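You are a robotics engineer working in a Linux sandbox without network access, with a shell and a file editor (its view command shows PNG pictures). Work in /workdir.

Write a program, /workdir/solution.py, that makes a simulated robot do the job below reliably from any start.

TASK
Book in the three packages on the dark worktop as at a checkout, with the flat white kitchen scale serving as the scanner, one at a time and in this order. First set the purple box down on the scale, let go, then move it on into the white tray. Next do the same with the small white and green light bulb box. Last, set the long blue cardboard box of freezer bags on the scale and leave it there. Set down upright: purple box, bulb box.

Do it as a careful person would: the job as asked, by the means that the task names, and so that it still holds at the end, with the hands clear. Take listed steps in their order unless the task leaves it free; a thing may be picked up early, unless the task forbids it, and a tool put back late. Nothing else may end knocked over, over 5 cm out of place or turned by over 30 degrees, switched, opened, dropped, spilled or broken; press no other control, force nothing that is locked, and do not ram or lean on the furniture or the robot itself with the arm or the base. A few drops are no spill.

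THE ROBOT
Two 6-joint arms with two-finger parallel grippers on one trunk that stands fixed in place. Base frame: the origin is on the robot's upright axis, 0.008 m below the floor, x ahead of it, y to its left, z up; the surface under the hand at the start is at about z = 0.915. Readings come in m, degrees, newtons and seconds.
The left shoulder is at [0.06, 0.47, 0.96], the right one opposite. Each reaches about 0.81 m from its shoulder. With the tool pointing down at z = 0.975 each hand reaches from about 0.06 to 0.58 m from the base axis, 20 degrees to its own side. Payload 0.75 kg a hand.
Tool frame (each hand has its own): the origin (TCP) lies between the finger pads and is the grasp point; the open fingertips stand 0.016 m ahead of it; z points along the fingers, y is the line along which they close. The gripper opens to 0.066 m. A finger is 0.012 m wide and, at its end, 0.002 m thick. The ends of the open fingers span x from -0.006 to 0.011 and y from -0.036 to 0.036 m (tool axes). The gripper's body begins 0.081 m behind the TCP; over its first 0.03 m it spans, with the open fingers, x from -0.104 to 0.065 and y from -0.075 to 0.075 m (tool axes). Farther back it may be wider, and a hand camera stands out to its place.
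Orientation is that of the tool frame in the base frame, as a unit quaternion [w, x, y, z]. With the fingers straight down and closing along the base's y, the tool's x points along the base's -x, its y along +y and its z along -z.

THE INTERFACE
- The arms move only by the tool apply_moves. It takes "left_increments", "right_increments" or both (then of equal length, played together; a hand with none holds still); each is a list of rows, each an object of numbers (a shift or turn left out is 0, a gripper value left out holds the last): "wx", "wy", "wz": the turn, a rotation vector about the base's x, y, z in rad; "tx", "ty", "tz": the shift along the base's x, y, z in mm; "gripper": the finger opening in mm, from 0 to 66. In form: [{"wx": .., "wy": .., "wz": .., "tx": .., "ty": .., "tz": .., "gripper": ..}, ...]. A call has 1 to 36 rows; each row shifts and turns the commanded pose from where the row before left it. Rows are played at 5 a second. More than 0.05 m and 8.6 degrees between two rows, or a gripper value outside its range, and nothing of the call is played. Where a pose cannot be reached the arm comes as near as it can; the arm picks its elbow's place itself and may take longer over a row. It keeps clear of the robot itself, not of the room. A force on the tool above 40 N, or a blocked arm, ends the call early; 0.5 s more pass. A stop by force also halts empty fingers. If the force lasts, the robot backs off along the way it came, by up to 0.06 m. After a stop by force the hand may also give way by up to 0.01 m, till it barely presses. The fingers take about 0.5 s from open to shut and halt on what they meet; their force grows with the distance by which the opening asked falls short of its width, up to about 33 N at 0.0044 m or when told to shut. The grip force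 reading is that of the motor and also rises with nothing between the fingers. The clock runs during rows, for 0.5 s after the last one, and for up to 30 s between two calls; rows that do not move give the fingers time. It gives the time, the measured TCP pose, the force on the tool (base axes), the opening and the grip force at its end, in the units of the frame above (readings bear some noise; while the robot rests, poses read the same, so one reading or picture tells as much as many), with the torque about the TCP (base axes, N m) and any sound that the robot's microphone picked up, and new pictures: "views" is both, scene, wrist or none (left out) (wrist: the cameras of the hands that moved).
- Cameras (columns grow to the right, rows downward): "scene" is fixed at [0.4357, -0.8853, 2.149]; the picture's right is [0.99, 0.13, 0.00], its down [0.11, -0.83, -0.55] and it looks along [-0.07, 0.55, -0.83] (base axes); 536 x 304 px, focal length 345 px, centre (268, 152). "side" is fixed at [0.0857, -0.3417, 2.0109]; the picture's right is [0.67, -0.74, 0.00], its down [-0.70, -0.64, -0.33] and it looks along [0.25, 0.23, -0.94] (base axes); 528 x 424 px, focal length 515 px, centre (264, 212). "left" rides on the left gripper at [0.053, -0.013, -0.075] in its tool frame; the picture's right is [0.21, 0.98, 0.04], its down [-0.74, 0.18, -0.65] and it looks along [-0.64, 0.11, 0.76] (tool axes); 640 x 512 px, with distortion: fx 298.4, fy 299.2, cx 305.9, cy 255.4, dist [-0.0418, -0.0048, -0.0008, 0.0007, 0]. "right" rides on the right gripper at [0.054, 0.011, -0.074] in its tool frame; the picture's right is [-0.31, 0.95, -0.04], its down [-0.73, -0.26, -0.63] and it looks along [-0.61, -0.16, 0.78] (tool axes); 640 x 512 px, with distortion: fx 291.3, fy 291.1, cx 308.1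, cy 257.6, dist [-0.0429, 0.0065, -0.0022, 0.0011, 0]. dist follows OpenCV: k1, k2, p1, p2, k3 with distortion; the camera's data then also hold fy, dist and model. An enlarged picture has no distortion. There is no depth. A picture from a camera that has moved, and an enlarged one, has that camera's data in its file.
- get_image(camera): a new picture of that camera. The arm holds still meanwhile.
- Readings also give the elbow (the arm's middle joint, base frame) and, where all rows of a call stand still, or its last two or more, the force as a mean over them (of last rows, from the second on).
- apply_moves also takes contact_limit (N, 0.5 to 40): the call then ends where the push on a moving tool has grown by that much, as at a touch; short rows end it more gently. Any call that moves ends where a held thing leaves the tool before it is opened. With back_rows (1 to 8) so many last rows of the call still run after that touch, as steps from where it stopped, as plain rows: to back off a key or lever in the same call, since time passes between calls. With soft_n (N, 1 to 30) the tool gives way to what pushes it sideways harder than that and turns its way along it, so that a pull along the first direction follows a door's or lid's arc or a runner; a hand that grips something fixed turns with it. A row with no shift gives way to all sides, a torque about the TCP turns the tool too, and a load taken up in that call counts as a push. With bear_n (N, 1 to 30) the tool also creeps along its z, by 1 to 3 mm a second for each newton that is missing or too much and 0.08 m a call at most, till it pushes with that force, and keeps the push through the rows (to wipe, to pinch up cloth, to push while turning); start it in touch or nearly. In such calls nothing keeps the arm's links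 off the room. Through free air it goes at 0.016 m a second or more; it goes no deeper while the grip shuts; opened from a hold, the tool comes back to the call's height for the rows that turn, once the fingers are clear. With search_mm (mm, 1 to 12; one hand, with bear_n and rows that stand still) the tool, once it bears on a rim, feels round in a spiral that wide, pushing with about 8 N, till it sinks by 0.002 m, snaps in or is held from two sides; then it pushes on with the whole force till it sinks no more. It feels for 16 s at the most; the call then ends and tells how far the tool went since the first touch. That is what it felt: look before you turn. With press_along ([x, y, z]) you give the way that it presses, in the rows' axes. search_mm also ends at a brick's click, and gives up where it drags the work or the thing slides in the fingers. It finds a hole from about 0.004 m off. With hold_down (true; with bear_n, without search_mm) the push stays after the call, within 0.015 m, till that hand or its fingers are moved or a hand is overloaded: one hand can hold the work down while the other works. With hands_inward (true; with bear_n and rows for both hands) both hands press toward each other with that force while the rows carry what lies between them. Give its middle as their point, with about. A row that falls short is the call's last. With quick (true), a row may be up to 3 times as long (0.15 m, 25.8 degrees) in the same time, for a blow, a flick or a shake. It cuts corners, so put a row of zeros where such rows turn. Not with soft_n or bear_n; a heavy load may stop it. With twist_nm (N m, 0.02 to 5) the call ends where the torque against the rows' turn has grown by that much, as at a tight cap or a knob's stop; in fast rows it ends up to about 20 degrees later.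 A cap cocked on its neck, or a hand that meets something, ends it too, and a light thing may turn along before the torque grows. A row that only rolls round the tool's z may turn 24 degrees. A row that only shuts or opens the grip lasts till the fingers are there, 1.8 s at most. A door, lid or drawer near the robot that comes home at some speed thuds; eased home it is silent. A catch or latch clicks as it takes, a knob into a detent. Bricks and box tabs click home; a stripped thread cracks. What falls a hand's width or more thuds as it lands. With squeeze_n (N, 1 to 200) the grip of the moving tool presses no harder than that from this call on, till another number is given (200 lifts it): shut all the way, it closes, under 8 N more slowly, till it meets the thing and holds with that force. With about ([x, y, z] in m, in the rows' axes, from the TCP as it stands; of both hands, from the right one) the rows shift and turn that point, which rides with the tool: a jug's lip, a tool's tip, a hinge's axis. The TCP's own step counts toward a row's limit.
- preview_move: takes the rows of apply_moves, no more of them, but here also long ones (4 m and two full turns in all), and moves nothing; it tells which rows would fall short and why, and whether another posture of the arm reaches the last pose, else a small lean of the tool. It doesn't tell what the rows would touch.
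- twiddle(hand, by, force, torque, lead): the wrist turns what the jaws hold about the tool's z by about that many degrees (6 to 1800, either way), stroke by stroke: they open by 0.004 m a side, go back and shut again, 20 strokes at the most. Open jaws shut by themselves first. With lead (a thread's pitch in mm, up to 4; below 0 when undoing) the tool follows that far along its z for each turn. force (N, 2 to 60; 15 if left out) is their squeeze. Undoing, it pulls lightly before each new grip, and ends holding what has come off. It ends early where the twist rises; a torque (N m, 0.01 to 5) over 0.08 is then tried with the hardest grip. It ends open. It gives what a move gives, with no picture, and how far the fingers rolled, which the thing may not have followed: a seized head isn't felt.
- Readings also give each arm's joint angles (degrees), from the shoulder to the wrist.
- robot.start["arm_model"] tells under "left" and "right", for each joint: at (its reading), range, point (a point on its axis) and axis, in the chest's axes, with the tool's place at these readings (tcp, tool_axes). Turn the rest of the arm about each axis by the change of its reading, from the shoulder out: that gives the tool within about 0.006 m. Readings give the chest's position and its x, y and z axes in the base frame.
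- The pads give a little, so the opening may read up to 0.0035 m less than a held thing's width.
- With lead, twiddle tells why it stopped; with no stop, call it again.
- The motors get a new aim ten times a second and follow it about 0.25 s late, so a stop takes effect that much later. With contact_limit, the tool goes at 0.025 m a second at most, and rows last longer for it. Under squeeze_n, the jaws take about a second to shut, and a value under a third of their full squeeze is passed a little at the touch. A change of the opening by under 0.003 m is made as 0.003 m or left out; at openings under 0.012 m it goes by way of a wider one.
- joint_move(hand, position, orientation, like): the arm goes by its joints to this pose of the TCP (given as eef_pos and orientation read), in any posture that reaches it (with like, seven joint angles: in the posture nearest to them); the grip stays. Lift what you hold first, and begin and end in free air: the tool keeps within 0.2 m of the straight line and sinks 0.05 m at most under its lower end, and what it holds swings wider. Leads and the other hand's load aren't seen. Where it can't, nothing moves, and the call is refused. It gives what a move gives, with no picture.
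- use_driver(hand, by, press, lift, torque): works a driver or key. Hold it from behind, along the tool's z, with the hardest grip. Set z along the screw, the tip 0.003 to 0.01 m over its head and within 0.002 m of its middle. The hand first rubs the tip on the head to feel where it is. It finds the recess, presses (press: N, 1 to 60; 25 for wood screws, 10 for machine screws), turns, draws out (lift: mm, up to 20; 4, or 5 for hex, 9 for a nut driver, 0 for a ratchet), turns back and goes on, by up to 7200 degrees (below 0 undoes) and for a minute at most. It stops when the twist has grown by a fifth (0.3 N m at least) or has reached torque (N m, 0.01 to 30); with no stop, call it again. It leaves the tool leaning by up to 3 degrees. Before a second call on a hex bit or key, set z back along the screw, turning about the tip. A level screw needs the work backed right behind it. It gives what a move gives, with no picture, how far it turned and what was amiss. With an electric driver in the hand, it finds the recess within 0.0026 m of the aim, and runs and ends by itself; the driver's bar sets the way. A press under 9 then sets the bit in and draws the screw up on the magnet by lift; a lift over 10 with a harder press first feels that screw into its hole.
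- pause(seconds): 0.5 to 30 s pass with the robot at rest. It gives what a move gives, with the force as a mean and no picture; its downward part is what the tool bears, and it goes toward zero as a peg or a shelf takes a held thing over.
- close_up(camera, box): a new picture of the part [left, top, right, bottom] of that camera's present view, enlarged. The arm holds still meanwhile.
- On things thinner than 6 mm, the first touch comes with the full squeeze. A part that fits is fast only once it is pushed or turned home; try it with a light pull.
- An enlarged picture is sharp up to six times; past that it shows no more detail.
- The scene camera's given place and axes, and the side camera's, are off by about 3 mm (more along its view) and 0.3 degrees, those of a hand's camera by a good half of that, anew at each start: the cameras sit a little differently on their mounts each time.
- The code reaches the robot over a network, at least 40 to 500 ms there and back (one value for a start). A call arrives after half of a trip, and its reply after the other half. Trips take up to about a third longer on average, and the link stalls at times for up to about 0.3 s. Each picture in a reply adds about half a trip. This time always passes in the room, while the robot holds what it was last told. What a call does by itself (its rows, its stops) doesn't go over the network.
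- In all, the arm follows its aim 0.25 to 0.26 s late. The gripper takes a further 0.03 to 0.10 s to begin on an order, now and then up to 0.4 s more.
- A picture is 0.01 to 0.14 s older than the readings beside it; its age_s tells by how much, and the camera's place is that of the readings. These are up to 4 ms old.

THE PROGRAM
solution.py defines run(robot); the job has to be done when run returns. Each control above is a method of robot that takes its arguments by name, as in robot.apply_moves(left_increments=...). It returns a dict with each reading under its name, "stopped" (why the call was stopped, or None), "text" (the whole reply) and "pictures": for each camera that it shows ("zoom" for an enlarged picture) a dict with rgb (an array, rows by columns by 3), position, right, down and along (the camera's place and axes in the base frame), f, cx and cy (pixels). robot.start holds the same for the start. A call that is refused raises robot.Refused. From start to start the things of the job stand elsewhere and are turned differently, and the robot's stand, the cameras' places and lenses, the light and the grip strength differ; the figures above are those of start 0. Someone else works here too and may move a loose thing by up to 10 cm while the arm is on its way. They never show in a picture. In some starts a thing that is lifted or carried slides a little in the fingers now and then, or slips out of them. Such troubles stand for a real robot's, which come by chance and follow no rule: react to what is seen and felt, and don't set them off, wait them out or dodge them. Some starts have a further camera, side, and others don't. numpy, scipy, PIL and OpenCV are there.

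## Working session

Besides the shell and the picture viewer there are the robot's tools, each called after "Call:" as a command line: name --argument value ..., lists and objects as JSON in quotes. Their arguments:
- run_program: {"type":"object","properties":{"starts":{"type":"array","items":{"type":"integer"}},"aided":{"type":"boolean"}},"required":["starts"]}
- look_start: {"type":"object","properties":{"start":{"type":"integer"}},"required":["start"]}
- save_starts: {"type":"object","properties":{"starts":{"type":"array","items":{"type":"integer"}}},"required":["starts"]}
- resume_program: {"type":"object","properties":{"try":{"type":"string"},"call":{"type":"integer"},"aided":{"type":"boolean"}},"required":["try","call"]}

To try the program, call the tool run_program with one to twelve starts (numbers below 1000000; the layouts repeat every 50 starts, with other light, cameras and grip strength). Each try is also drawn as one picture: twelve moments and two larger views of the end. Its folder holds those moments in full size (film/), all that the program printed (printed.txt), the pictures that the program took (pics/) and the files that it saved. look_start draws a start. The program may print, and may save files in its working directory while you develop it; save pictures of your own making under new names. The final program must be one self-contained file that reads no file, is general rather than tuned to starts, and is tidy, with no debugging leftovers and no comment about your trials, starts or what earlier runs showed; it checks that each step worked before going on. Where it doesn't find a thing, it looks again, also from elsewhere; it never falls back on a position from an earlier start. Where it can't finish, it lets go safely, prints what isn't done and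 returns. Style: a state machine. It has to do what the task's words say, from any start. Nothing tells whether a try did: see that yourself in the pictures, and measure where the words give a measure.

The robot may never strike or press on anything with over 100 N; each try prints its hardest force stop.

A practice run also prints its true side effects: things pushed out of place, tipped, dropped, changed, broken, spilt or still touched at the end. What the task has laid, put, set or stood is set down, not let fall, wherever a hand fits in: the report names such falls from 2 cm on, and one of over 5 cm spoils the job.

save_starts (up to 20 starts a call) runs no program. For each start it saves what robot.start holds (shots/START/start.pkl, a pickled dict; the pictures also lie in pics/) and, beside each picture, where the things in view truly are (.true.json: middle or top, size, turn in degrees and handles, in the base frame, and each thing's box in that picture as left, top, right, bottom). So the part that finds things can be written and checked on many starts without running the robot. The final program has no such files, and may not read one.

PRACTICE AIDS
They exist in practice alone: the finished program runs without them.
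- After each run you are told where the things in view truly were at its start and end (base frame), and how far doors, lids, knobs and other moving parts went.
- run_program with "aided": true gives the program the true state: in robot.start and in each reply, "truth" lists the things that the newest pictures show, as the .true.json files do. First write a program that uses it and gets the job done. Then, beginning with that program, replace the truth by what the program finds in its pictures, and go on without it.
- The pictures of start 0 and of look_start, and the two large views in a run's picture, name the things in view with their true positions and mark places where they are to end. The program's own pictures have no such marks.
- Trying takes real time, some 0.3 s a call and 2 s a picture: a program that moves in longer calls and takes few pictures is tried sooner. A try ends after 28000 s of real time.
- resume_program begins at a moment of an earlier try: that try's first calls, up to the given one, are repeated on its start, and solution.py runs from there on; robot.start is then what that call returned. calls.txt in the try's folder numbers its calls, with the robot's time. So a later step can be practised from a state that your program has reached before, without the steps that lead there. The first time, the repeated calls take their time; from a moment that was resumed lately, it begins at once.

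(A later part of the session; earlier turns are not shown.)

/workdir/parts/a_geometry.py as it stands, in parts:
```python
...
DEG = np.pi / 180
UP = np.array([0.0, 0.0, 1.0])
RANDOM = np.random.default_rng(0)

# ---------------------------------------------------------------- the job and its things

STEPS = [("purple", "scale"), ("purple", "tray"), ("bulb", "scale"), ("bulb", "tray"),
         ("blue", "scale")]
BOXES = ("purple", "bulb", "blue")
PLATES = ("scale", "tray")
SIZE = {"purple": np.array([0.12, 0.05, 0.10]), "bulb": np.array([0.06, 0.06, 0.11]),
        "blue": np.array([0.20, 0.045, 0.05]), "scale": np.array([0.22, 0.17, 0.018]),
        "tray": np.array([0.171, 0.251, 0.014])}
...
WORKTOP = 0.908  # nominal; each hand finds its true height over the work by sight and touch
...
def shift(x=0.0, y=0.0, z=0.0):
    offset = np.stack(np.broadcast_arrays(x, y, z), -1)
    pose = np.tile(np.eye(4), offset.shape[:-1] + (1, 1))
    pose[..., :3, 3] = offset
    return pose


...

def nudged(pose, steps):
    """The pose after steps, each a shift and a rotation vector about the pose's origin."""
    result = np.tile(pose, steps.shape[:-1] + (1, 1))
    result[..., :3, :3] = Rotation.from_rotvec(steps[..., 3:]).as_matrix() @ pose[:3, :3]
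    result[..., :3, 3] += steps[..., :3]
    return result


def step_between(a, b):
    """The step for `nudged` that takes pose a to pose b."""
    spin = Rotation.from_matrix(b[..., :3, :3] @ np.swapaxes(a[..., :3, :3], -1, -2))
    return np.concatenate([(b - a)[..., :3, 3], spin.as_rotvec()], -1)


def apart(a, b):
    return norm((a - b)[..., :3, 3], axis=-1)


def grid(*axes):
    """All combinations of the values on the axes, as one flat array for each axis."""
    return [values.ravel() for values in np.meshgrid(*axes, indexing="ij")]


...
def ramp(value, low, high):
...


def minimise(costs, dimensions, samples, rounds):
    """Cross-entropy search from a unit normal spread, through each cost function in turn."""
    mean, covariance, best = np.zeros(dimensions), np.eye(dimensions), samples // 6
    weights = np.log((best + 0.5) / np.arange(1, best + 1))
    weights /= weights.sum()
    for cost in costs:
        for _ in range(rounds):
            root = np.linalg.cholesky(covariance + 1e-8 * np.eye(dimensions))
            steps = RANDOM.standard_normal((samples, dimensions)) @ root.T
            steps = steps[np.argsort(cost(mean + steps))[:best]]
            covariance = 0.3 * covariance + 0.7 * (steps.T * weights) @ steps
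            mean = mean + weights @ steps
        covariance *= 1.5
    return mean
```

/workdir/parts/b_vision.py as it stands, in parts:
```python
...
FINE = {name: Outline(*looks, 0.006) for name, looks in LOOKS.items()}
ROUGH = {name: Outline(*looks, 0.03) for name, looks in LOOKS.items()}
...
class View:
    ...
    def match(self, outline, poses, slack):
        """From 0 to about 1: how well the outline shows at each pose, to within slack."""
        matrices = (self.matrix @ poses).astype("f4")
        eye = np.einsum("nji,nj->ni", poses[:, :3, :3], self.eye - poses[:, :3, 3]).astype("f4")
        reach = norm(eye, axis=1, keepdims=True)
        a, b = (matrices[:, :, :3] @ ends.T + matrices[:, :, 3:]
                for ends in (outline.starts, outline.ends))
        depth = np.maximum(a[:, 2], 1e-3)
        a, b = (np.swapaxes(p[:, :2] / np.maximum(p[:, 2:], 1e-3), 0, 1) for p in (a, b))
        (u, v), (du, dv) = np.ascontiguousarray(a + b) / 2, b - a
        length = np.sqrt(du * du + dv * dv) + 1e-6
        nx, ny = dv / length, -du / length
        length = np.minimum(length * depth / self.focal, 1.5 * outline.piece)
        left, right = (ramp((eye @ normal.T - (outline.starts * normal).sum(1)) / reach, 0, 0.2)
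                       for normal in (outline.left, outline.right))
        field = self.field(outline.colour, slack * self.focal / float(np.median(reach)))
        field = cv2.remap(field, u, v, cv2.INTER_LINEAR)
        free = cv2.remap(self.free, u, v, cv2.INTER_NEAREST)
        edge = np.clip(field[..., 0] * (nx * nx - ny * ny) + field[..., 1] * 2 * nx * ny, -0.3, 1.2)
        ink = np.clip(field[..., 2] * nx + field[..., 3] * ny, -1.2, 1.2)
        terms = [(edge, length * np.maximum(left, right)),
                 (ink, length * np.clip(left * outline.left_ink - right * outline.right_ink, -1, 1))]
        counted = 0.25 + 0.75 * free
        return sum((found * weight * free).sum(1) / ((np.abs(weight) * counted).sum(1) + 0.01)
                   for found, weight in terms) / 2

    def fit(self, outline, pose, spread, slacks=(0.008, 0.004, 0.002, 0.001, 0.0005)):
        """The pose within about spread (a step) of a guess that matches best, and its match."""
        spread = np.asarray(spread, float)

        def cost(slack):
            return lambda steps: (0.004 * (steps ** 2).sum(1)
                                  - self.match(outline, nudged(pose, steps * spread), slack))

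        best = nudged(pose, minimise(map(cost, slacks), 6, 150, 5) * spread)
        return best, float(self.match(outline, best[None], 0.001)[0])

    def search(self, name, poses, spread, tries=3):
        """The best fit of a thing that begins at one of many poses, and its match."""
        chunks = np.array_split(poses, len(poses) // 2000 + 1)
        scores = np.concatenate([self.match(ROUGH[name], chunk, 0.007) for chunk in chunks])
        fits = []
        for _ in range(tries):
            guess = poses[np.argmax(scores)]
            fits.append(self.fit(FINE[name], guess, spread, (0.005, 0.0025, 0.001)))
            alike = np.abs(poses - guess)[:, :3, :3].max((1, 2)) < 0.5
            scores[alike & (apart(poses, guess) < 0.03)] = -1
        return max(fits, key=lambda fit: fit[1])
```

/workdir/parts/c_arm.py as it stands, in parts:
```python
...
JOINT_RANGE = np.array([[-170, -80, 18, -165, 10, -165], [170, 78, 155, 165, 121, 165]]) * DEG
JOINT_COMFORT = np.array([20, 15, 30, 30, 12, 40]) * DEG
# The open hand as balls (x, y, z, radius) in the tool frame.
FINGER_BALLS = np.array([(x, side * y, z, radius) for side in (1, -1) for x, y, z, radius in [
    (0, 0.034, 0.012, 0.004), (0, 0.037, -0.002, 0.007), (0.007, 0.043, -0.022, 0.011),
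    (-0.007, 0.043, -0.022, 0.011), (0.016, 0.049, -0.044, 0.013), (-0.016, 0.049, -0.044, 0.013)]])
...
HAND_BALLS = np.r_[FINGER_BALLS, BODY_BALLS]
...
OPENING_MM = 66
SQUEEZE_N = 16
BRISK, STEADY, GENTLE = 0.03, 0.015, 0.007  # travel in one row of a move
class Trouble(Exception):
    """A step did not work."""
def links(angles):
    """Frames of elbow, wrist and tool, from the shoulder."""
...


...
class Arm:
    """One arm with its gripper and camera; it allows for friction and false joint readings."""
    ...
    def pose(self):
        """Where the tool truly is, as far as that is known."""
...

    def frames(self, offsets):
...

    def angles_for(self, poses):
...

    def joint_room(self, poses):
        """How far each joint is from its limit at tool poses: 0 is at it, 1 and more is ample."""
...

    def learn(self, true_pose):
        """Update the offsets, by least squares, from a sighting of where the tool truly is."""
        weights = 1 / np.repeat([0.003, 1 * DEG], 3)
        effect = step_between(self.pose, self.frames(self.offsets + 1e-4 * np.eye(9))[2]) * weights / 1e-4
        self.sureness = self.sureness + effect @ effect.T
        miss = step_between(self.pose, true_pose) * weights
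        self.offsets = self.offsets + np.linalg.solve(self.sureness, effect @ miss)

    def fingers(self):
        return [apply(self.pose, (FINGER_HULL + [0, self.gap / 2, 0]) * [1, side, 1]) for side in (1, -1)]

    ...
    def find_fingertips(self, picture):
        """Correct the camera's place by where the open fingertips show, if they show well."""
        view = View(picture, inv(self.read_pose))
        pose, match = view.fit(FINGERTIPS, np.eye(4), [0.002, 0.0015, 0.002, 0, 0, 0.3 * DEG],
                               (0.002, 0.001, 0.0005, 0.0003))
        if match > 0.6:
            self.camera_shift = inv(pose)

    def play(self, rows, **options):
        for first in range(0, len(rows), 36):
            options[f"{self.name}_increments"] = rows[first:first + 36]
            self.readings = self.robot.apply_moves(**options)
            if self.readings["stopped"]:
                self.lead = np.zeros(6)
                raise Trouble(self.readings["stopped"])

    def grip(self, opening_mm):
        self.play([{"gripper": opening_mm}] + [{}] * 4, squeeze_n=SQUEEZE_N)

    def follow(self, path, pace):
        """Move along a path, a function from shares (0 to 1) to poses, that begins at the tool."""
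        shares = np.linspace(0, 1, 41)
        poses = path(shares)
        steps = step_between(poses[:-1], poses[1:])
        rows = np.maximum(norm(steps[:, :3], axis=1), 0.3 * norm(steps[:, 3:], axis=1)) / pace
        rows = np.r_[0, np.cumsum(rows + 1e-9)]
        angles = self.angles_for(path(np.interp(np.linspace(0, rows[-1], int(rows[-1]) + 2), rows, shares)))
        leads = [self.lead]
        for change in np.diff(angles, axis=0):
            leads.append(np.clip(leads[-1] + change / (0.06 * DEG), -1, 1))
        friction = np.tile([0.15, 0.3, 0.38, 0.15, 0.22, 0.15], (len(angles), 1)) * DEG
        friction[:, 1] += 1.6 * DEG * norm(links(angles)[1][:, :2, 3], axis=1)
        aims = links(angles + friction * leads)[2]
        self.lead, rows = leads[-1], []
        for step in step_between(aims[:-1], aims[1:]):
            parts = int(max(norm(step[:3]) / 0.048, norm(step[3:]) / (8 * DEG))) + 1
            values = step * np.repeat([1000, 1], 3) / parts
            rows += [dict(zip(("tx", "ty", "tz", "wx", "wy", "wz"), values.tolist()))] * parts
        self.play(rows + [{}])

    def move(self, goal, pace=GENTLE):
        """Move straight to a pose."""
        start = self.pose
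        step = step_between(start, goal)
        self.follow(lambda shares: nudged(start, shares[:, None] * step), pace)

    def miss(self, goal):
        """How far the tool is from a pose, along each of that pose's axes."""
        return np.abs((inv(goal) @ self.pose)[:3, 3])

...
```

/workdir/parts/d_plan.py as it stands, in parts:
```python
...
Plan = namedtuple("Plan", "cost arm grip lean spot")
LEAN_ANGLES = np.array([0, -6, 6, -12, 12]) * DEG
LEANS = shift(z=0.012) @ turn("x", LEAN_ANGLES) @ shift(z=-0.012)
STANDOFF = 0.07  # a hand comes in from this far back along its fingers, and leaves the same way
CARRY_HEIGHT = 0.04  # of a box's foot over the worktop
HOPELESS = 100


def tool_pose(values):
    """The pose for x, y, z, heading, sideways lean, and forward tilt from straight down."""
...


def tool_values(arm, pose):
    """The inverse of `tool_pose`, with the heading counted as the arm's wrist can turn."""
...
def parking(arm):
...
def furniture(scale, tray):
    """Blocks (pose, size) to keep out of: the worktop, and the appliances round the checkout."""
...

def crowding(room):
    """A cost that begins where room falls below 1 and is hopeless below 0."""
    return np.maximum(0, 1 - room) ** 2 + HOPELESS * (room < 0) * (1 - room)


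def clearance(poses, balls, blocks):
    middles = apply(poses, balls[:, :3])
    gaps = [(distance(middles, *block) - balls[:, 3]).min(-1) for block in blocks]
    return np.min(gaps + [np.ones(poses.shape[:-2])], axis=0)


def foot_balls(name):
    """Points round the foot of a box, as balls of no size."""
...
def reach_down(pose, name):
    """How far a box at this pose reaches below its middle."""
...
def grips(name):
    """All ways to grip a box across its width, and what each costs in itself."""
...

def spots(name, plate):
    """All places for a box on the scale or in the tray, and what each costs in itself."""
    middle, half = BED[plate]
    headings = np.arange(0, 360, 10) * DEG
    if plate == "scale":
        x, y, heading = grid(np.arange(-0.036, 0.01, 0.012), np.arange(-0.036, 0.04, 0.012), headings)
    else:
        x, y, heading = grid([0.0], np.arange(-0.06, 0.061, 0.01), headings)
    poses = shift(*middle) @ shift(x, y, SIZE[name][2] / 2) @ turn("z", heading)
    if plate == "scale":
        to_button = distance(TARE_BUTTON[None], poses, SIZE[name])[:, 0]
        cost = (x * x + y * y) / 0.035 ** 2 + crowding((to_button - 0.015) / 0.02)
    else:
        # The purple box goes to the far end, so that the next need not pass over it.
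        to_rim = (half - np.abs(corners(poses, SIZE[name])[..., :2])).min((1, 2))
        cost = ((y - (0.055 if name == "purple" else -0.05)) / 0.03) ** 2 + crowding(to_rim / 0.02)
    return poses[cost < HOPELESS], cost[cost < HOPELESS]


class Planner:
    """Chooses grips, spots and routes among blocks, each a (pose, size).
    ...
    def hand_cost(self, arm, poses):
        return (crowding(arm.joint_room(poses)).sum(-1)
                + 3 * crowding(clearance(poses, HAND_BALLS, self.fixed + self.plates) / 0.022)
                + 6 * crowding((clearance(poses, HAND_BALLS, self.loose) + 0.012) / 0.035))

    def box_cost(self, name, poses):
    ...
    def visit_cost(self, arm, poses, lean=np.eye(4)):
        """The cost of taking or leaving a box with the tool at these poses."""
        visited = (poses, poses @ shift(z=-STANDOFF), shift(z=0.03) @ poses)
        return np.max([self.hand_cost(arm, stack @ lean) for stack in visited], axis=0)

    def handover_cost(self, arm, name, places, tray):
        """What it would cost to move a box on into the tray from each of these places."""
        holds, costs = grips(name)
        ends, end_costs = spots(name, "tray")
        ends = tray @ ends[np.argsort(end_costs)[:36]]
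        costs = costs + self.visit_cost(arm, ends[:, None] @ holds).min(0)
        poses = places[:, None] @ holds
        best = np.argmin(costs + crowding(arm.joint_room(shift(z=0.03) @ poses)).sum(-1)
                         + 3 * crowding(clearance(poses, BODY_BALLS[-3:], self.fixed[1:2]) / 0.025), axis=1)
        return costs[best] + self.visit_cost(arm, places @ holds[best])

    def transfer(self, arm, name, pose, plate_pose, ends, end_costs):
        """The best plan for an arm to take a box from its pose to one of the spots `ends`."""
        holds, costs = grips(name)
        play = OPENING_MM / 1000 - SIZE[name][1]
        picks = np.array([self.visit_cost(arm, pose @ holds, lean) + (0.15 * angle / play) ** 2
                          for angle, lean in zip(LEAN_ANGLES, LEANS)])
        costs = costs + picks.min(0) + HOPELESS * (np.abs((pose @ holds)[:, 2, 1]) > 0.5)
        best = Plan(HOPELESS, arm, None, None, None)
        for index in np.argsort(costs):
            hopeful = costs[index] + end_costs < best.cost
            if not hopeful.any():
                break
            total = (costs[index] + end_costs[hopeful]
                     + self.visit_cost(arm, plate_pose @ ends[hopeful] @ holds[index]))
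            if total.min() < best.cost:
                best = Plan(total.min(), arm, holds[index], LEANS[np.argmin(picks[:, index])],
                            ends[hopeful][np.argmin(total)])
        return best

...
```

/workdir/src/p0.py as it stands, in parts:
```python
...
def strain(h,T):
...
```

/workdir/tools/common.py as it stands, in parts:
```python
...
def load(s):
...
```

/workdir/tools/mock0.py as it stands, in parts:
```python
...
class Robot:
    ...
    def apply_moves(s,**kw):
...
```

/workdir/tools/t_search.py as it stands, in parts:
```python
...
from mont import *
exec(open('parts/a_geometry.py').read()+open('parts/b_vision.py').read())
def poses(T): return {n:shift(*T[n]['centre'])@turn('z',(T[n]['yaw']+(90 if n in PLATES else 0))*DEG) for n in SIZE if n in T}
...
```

```bash
cd /workdir && mkdir -p bak && cp -r parts bak/parts_009 && python - <<'E'
import re
def sub(f,a,b,cnt=1):
    s=open('parts/'+f).read(); assert a in s,(f,a); open('parts/'+f,'w').write(s.replace(a,b,cnt))
def between(f,a,b,new):
    s=open('parts/'+f).read(); i=s.index(a); j=s.index(b,i) if b else len(s); open('parts/'+f,'w').write(s[:i]+new+s[j:])
# geometry
between('a_geometry.py','def nudged','def step_between','''def nudged(pose, steps):
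    """The pose after steps, each a shift and a rotation vector about the pose's origin."""
    result = shift(*(pose[..., :3, 3] + steps[..., :3]).T)
    result[..., :3, :3] = Rotation.from_rotvec(steps[..., 3:]).as_matrix() @ pose[..., :3, :3]
    return result


''')
sub('a_geometry.py','def grid(','''def turned(a, b):
    return norm(step_between(a, b)[..., 3:], axis=-1)


def mileage(path):
    """How far each pose is along a path, with turns counted as the sweep of a hand."""
    legs = np.maximum(apart(path[:-1], path[1:]), 0.3 * turned(path[:-1], path[1:]))
    return np.r_[0, np.cumsum(legs + 1e-9)]


def grid(''')
sub('a_geometry.py','def minimise(','''def crowding(room):
    """A cost that begins where room falls below 1 and is hopeless below 0."""
    return np.maximum(0, 1 - room) ** 2 + HOPELESS * (room < 0) * (1 - room)


def minimise(''')
sub('a_geometry.py','RANDOM = np.random.default_rng(0)\n','RANDOM = np.random.default_rng(0)\nHOPELESS = 100  # the cost of what cannot be done\n')
between('d_plan.py','def crowding','def clearance','')
sub('d_plan.py','HOPELESS = 100\n','')
# vision
between('b_vision.py','        terms = [(edge','    def fit(','''        counted = 0.25 + 0.75 * free

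        def mean(found, weight, default):
            total = (found * weight * free).sum(1) + 0.01 * default
            return total / ((np.abs(weight) * counted).sum(1) + 0.01)

        edges = mean(edge, length * np.maximum(left, right), 0)
        inked = np.clip(left * outline.left_ink - right * outline.right_ink, -1, 1)
        # From close by, a white end may be all that shows; its edges then stand in for colour.
        return (edges + mean(ink, length * inked, 0.8 * edges * (reach[:, 0] < 0.3))) / 2

''')
between('b_vision.py','    def search(',None,'''    def search(self, name, poses, spread, count):
        """Fits of a thing that begin at the most promising of many poses."""
        chunks = np.array_split(poses, len(poses) // 2000 + 1)
        scores = np.concatenate([self.match(ROUGH[name], chunk, 0.007) for chunk in chunks])
        fits = []
        for _ in range(count):
            guess = poses[np.argmax(scores)]
            fits.append(self.fit(FINE[name], guess, spread, (0.005, 0.0025, 0.001)))
            alike = np.abs(poses - guess)[:, :3, :3].max((1, 2)) < 0.5
            scores[alike & (apart(poses, guess) < 0.03)] = -1
        return fits


''')
# arm
sub('c_arm.py','JOINT_COMFORT = np.array([20, 15, 30, 30, 12, 40]) * DEG\n','''JOINT_COMFORT = np.array([20, 15, 20, 30, 12, 40]) * DEG
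STRETCHED = 45 * DEG  # with the elbow bent less, the joints' friction reads as a great force
''')
between('c_arm.py','    def learn(','    def fingers(','''    def strain(self, poses):
        """What it costs to hold the tool at these poses."""
        stretch = np.maximum(0, STRETCHED - self.angles_for(poses)[..., 2])
        return crowding(self.joint_room(poses)).sum(-1) + (stretch / (9 * DEG)) ** 2

    def learn(self, true_pose):
        """Update the offsets by least squares from a sighting of the tool, if it is credible."""
        weights = 1 / np.array([0.003, 0.003, 0.003, 1 * DEG, 1 * DEG, 1.5 * DEG])
        varied = self.frames(self.offsets + 1e-4 * np.eye(9))[2]
        effect = step_between(self.pose, varied) * weights / 1e-4
        miss = step_between(self.pose, true_pose) * weights
        scatter = effect.T @ np.linalg.solve(self.sureness, effect) + np.eye(6)
        if miss @ np.linalg.solve(scatter, miss) < 30:
            self.sureness = self.sureness + effect @ effect.T
            self.offsets = self.offsets + np.linalg.solve(self.sureness, effect @ miss)

''')
sub('c_arm.py','if match > 0.6:','if match > 0.5:')
between('c_arm.py','    def play(','    def miss(','''    def play(self, rows, **options):
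        """Play rows of increments, and return why they were stopped, or None."""
        for first in range(0, len(rows), 36):
            options[f"{self.name}_increments"] = rows[first:first + 36]
            self.readings = self.robot.apply_moves(**options)
            if self.readings["stopped"]:
                self.lead = np.zeros(6)
                break
        return self.readings["stopped"]

    def grip(self, opening_mm):
        self.play([{"gripper": opening_mm}] + [{}] * 4, squeeze_n=SQUEEZE_N)

    def trace(self, path, pace):
        """Play a path, with each joint's command running ahead by as much as its friction takes."""
        along = mileage(path)
        marks = np.linspace(0, along[-1], int(along[-1] / pace) + 2)
        angles = np.transpose([np.interp(marks, along, joint) for joint in self.angles_for(path).T])
        leads = [self.lead]
        for change in np.diff(angles, axis=0):
            leads.append(np.clip(leads[-1] + change / (0.06 * DEG), -1, 1))
        friction = np.tile([0.15, 0.3, 0.38, 0.15, 0.22, 0.15], (len(angles), 1)) * DEG
        friction[:, 1] += 1.6 * DEG * norm(links(angles)[1][:, :2, 3], axis=1)
        aims = links(angles + friction * leads)[2]
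        self.lead, rows = leads[-1], []
        for step in step_between(aims[:-1], aims[1:]):
            parts = int(max(norm(step[:3]) / 0.048, norm(step[3:]) / (8 * DEG))) + 1
            values = step * np.repeat([1000, 1], 3) / parts
            rows += [dict(zip(("tx", "ty", "tz", "wx", "wy", "wz"), values.tolist()))] * parts
        return self.play(rows + [{}])

    def follow(self, path, pace):
        """Move along a path of poses that begins near the tool.

        Friction alone can trip the force stop of a stretched arm, so that one tries again.
        """
        for _ in range(3):
            fading = np.linspace(step_between(path[0], self.pose), 0, len(path))
            stopped = self.trace(nudged(path, fading), pace)
            if not stopped:
                return
            if "force" not in stopped or self.angles_for(self.pose)[2] > STRETCHED:
                break
            path, pace = path[np.argmin(apart(path[:-1], self.pose)):], pace / 2
        raise Trouble(stopped)

    def move(self, goal, pace=GENTLE):
        """Move straight to a pose."""
        self.follow(nudged(self.pose, np.linspace(0, step_between(self.pose, goal), 21)), pace)

''')
# plan
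sub('d_plan.py',"STANDOFF = 0.07  # a hand comes in from this far back along its fingers, and leaves the same way\n","")
sub('d_plan.py','shift(z=-STANDOFF)','shift(z=-0.07)')
sub('d_plan.py','return (crowding(arm.joint_room(poses)).sum(-1)','return (arm.strain(poses)')
sub('d_plan.py','crowding(arm.joint_room(shift(z=0.03) @ poses)).sum(-1)','arm.strain(shift(z=0.03) @ poses)')
sub('d_plan.py','def spots(','''def way_in(name, grip):
    """How far back from a grip the fingers are just off the box, and well above its lid."""
    backs = np.arange(0, 0.14, 0.001)
    poses, fingers = grip @ shift(z=-backs), FINGER_BALLS * [1, 0, 1, 1]
    mouth, standoff = (backs[clearance(poses, fingers, [(np.eye(4), size)]) < gap].max(initial=0)
                       for size, gap in [(SIZE[name], 0.007), (SIZE[name] + [0.1, 0, 0], 0.02)])
    return mouth, standoff


def spots(''')
between('d_plan.py','    def transfer(',None,'''    def placing(self, arm, grip, spots):
        """The cost of the best of the spots (plate's pose, places, costs) for a grip, and it."""
        plate, places, costs = spots
        costs = costs + self.visit_cost(arm, plate @ places @ grip)
        return costs.min(), places[np.argmin(costs)]

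    def transfer(self, arm, name, pose, spots):
        """The best plan for an arm to take a box from its pose to one of the spots."""
        plate, places, place_costs = spots
        holds, costs = grips(name)
        play = OPENING_MM / 1000 - SIZE[name][1]
        picks = np.array([self.visit_cost(arm, pose @ holds, lean) + (0.15 * angle / play) ** 2
                          for angle, lean in zip(LEAN_ANGLES, LEANS)])
        costs = costs + picks.min(0) + HOPELESS * (np.abs((pose @ holds)[:, 2, 1]) > 0.5)
        best = Plan(HOPELESS, arm, None, None, None)
        for index in np.argsort(costs):
            hopeful = costs[index] + place_costs < best.cost
            if not hopeful.any():
                break
            choice = (plate, places[hopeful], place_costs[hopeful] + costs[index])
            cost, spot = self.placing(arm, holds[index], choice)
            if cost < best.cost:
                best = Plan(cost, arm, holds[index], LEANS[np.argmin(picks[:, index])], spot)
        return best

    def route(self, arm, goal, name=None, grip=None):
        """A smooth path to a pose, with an empty hand or with a box in a grip."""
        start, end = tool_values(arm, arm.pose), tool_values(arm, goal)
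        spread = np.array([0.07, 0.07, 0.07, 25 * DEG, 0, 0 if name else 12 * DEG])

        def curve(bends, count):
            t, bends = np.linspace(0, 1, count)[:, None], bends.reshape(-1, 2, 1, 6) * spread
            if name:
                bends[..., 2] = np.maximum(bends[..., 2], 0)
            bulge = 3 * t * (1 - t) * ((1 - t) * bends[:, 0] + t * bends[:, 1])
            return tool_pose(start + t * (end - start) + bulge)

        def hardship(bends):
            poses = curve(bends, 25)
            cost = self.hand_cost(arm, poses)
            if name:
                boxes = poses @ inv(grip)
                height = boxes[..., 2, 3] - reach_down(boxes, name) - WORKTOP
                cost += self.box_cost(name, boxes) + 5 * ramp(CARRY_HEIGHT - height, 0.008, 0.03)
            return cost

        def total(bends):
            rise = np.maximum(bends[:, [2, 8]], 0).sum(1) if name else 0
            return hardship(bends).mean(1) + 0.01 * (bends ** 2).sum(1) + 0.2 * rise

        bends = np.array([np.zeros(12), minimise([total], 12, 60, 10)])
        bends = bends[np.argmin(total(bends))]
        along = hardship(bends)[0]
        if (along >= HOPELESS).any() and along.max() > 1.2 * max(along[0], along[-1]):
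            raise Trouble(f"the {arm.name} hand has no clear way")
        return curve(bends, 61)[0]


''')
E
cat > tools/t_plan.py <<'E'
exec(open('tools/lib.py').read())
class R: pass
def at(arm,T): arm.readings={arm.name+'_eef_pos':T[:3,3],arm.name+'_orientation':Rotation.from_matrix(T[:3,:3]).as_quat(scalar_first=True)}
for s in map(int,sys.argv[1:]):
    st,T=load(s); P=poses(T)
    if len(P)<5: continue
    dz=WORKTOP+SIZE['purple'][2]/2-P['purple'][2,3]; P={k:shift(z=dz)@v for k,v in P.items()}
    r=R(); r.start=st; A={h:Arm(r,h) for h in('left','right')}; F=furniture(P['scale'],P['tray']); o=''; t=time.time(); PL=[(P[k],SIZE[k]) for k in PLATES]
    def go(pl,arm,goal,*a):
        try: path=pl.route(arm,goal,*a)
        except Trouble: at(arm,goal); return 'X'
        at(arm,goal); c=clearance(path,HAND_BALLS,pl.fixed+pl.loose); B.append(arm.angles_for(path)[:,2].min()/DEG)
        if a: c=np.minimum(c,clearance(path@inv(a[1]),foot_balls(a[0]),pl.fixed[1:]+pl.loose))
        return ('!' if c.min()<min(.008,c[0]-.003,c[-1]-.003) else '')+('^' if a and path[:,2,3].max()-path[0,2,3]>.01 else '')
    for n,plate in STEPS:
        B=[]; pl=Planner(F,[(P[k],SIZE[k]) for k in BOXES if k!=n],PL); pa=Planner(F,[(P[k],SIZE[k]) for k in BOXES],PL); e,c=spots(n,plate); c=c+pl.box_cost(n,P[plate]@e)
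        if plate=='scale' and n!='blue': c=c+np.minimum(20,pl.handover_cost(A['left'],n,P[plate]@e,P['tray']))
        p=min((pl.transfer(a,n,P[n],(P[plate],e,c)) for a in A.values()),key=lambda p:p.cost)
        if p.grip is None: o+=' NONE'; break
        SO=way_in(n,p.grip)[1]
        a=p.arm; at(a,parking(a)); G=P[n]@p.grip; D=P[plate]@p.spot; v=tool_values(a,G); w=tool_values(a,D@p.grip)
        x=go(pa,a,G@shift(z=-SO)); at(a,shift(z=WORKTOP+CARRY_HEIGHT+SIZE[n][2]/2-P[n][2,3])@G); x+=go(pl,a,shift(z=WORKTOP+CARRY_HEIGHT+SIZE[n][2]/2-D[2,3])@D@p.grip,n,p.grip)
        P[n]=D; pa=Planner(F,[(P[k],SIZE[k]) for k in BOXES],PL); at(a,D@p.grip@shift(z=-SO)); x+=go(pa,a,parking(a))
        o+=f"|{a.name[0]}{p.cost:.0f}{x} t{v[5]/DEG:.0f} b{min(B):.0f}"
    print(s,o)
E
(python tools/t_plan.py $(seq 0 19) > /tmp/p1 &  python tools/t_plan.py $(seq 20 39) > /tmp/p2; wait); cat /tmp/p1 /tmp/p2
```

```text
0 |r1 t22 b46|l1 t45 b47|r1 t15 b47|l1 t45 b44|r0 t15 b58
1 |r1 t30 b45|l1 t30 b45|r0 t30 b50|l0 t30 b47|r0 t22 b50
2 |l1 t52 b45|l0 t15 b49|r0 t38 b47|l0 t15 b51|r0 t30 b49
3 |r1 t30 b46|l1 t30 b49|r0 t30 b48|l0 t30 b54|r0 t22 b45
4 |r1 t30 b47|l1 t30 b46|r0 t30 b48|l0 t30 b47|r0 t22 b50
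5 |l1 t52 b39|l0 t22 b45|r1 t52 b46|l0 t23 b44|r2 t38 b42
6 |r1 t38 b46|l1 t45 b44|r1 t30 b48|l1 t45 b48|r0 t22 b48
7 |r1 t22 b49|l1 t45 b46|r1 t22 b53|l0 t38 b47|r0 t15 b52
8 |r1 t45 b45|l1 t30 b47|r1 t38 b44|l0 t22 b46|r0 t30 b46
9 |r2 t15 b42|l1 t45 b45|r0 t23 b47|l0 t30 b45|r0 t22 b54
10 |r1 t38 b48|l1 t38 b47|r1 t38 b51|l0 t30 b46|r0 t30 b49
11 |r1 t23 b45|l1 t45 b50|r1 t22 b53|l0 t38 b47|r0 t15 b50
12 |r1 t38 b49|l1 t38 b45|r1 t30 b47|l0 t38 b50|r0 t23 b48
13 |r2 t45 b48|l1 t38 b47|r1 t45 b47|l0 t30 b52|r1 t30 b43
14 |r4 t38 b54|l1 t45 b45|r1 t30 b54|l0 t38 b46|r0 t22 b50
15 |r11 t52 b37|l3 t53 b29|r3 t52 b42|l0 t38 b50|r4 t52 b47
16 |r0 t22 b45|l0 t22 b45|r0 t30 b50|l0 t23 b53|r0 t23 b52
18 |r2 t38 b46|l1 t45 b50|r1 t30 b46|l0 t38 b48|r0 t30 b51
19 |r1 t22 b45|l1 t30 b52|r0 t22 b47|l0 t22 b47|r0 t22 b55
20 |r1 t38 b48|l1 t38 b47|r1 t30 b47|l0 t38 b53|r0 t22 b43
21 |r8 t52 b0|l1 t45 b45|r1 t45 b50|l0 t38 b44|r1 t30 b45
22 |r6 t45 b40|l2 t52 b45|r1 t52 b47|l0 t30 b44|r2 t38 b42
23 |r2 t45 b46|l1 t45 b42|r1 t45 b53|l0 t30 b46|r1 t30 b42
24 |r1 t38 b44|l1 t30 b44|r1 t45 b50|l0 t22 b48|r1 t30 b42
25 |r1 t30 b48|l0 t22 b48|r0 t30 b50|l0 t22 b48|r0 t22 b51
26 |r0 t30 b49|l1 t22 b44|r0 t30 b51|l0 t22 b46|r0 t23 b50
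27 |r1 t38 b44|l0 t22 b45|r0 t38 b47|l0 t22 b50|r0 t30 b45
28 |r1 t22 b51|l1 t45 b50|r1 t15 b47|l0 t38 b44|r0 t15 b57
29 |r1 t38 b43|l1 t45 b45|r1 t30 b47|l0 t38 b46|r0 t30 b53
30 |r3 t45 b45|l1 t30 b48|r1 t45 b46|l0 t22 b53|r2 t38 b45
31 |r3 t38 b47|l1 t30 b43|r1 t38 b47|l0 t30 b54|r0 t30 b46
32 |r1 t45 b48|l0 t15 b46|r1 t45 b48|l0 t15 b50|r1 t30 b42
33 |r1 t45 b46|l1 t38 b45|r1 t38 b47|l0 t38 b49|r0 t30 b48
34 |r2 t30 b44|l2 t52 b46|r1 t22 b47|l1 t52 b46|r0 t23 b55
35 |r1 t30 b47|l0 t22 b45|r0 t30 b47|l0 t22 b51|r0 t22 b44
36 |r1 t22 b45|l1 t45 b43|r1 t23 b55|l1 t45 b45|r0 t15 b55
38 |r1 t38 b48|l1 t38 b46|r1 t30 b48|l0 t30 b45|r0 t30 b55
39 |r3 t45 b44|l1 t45 b44|r1 t45 b52|l0 t38 b47|r1 t30 b43
```

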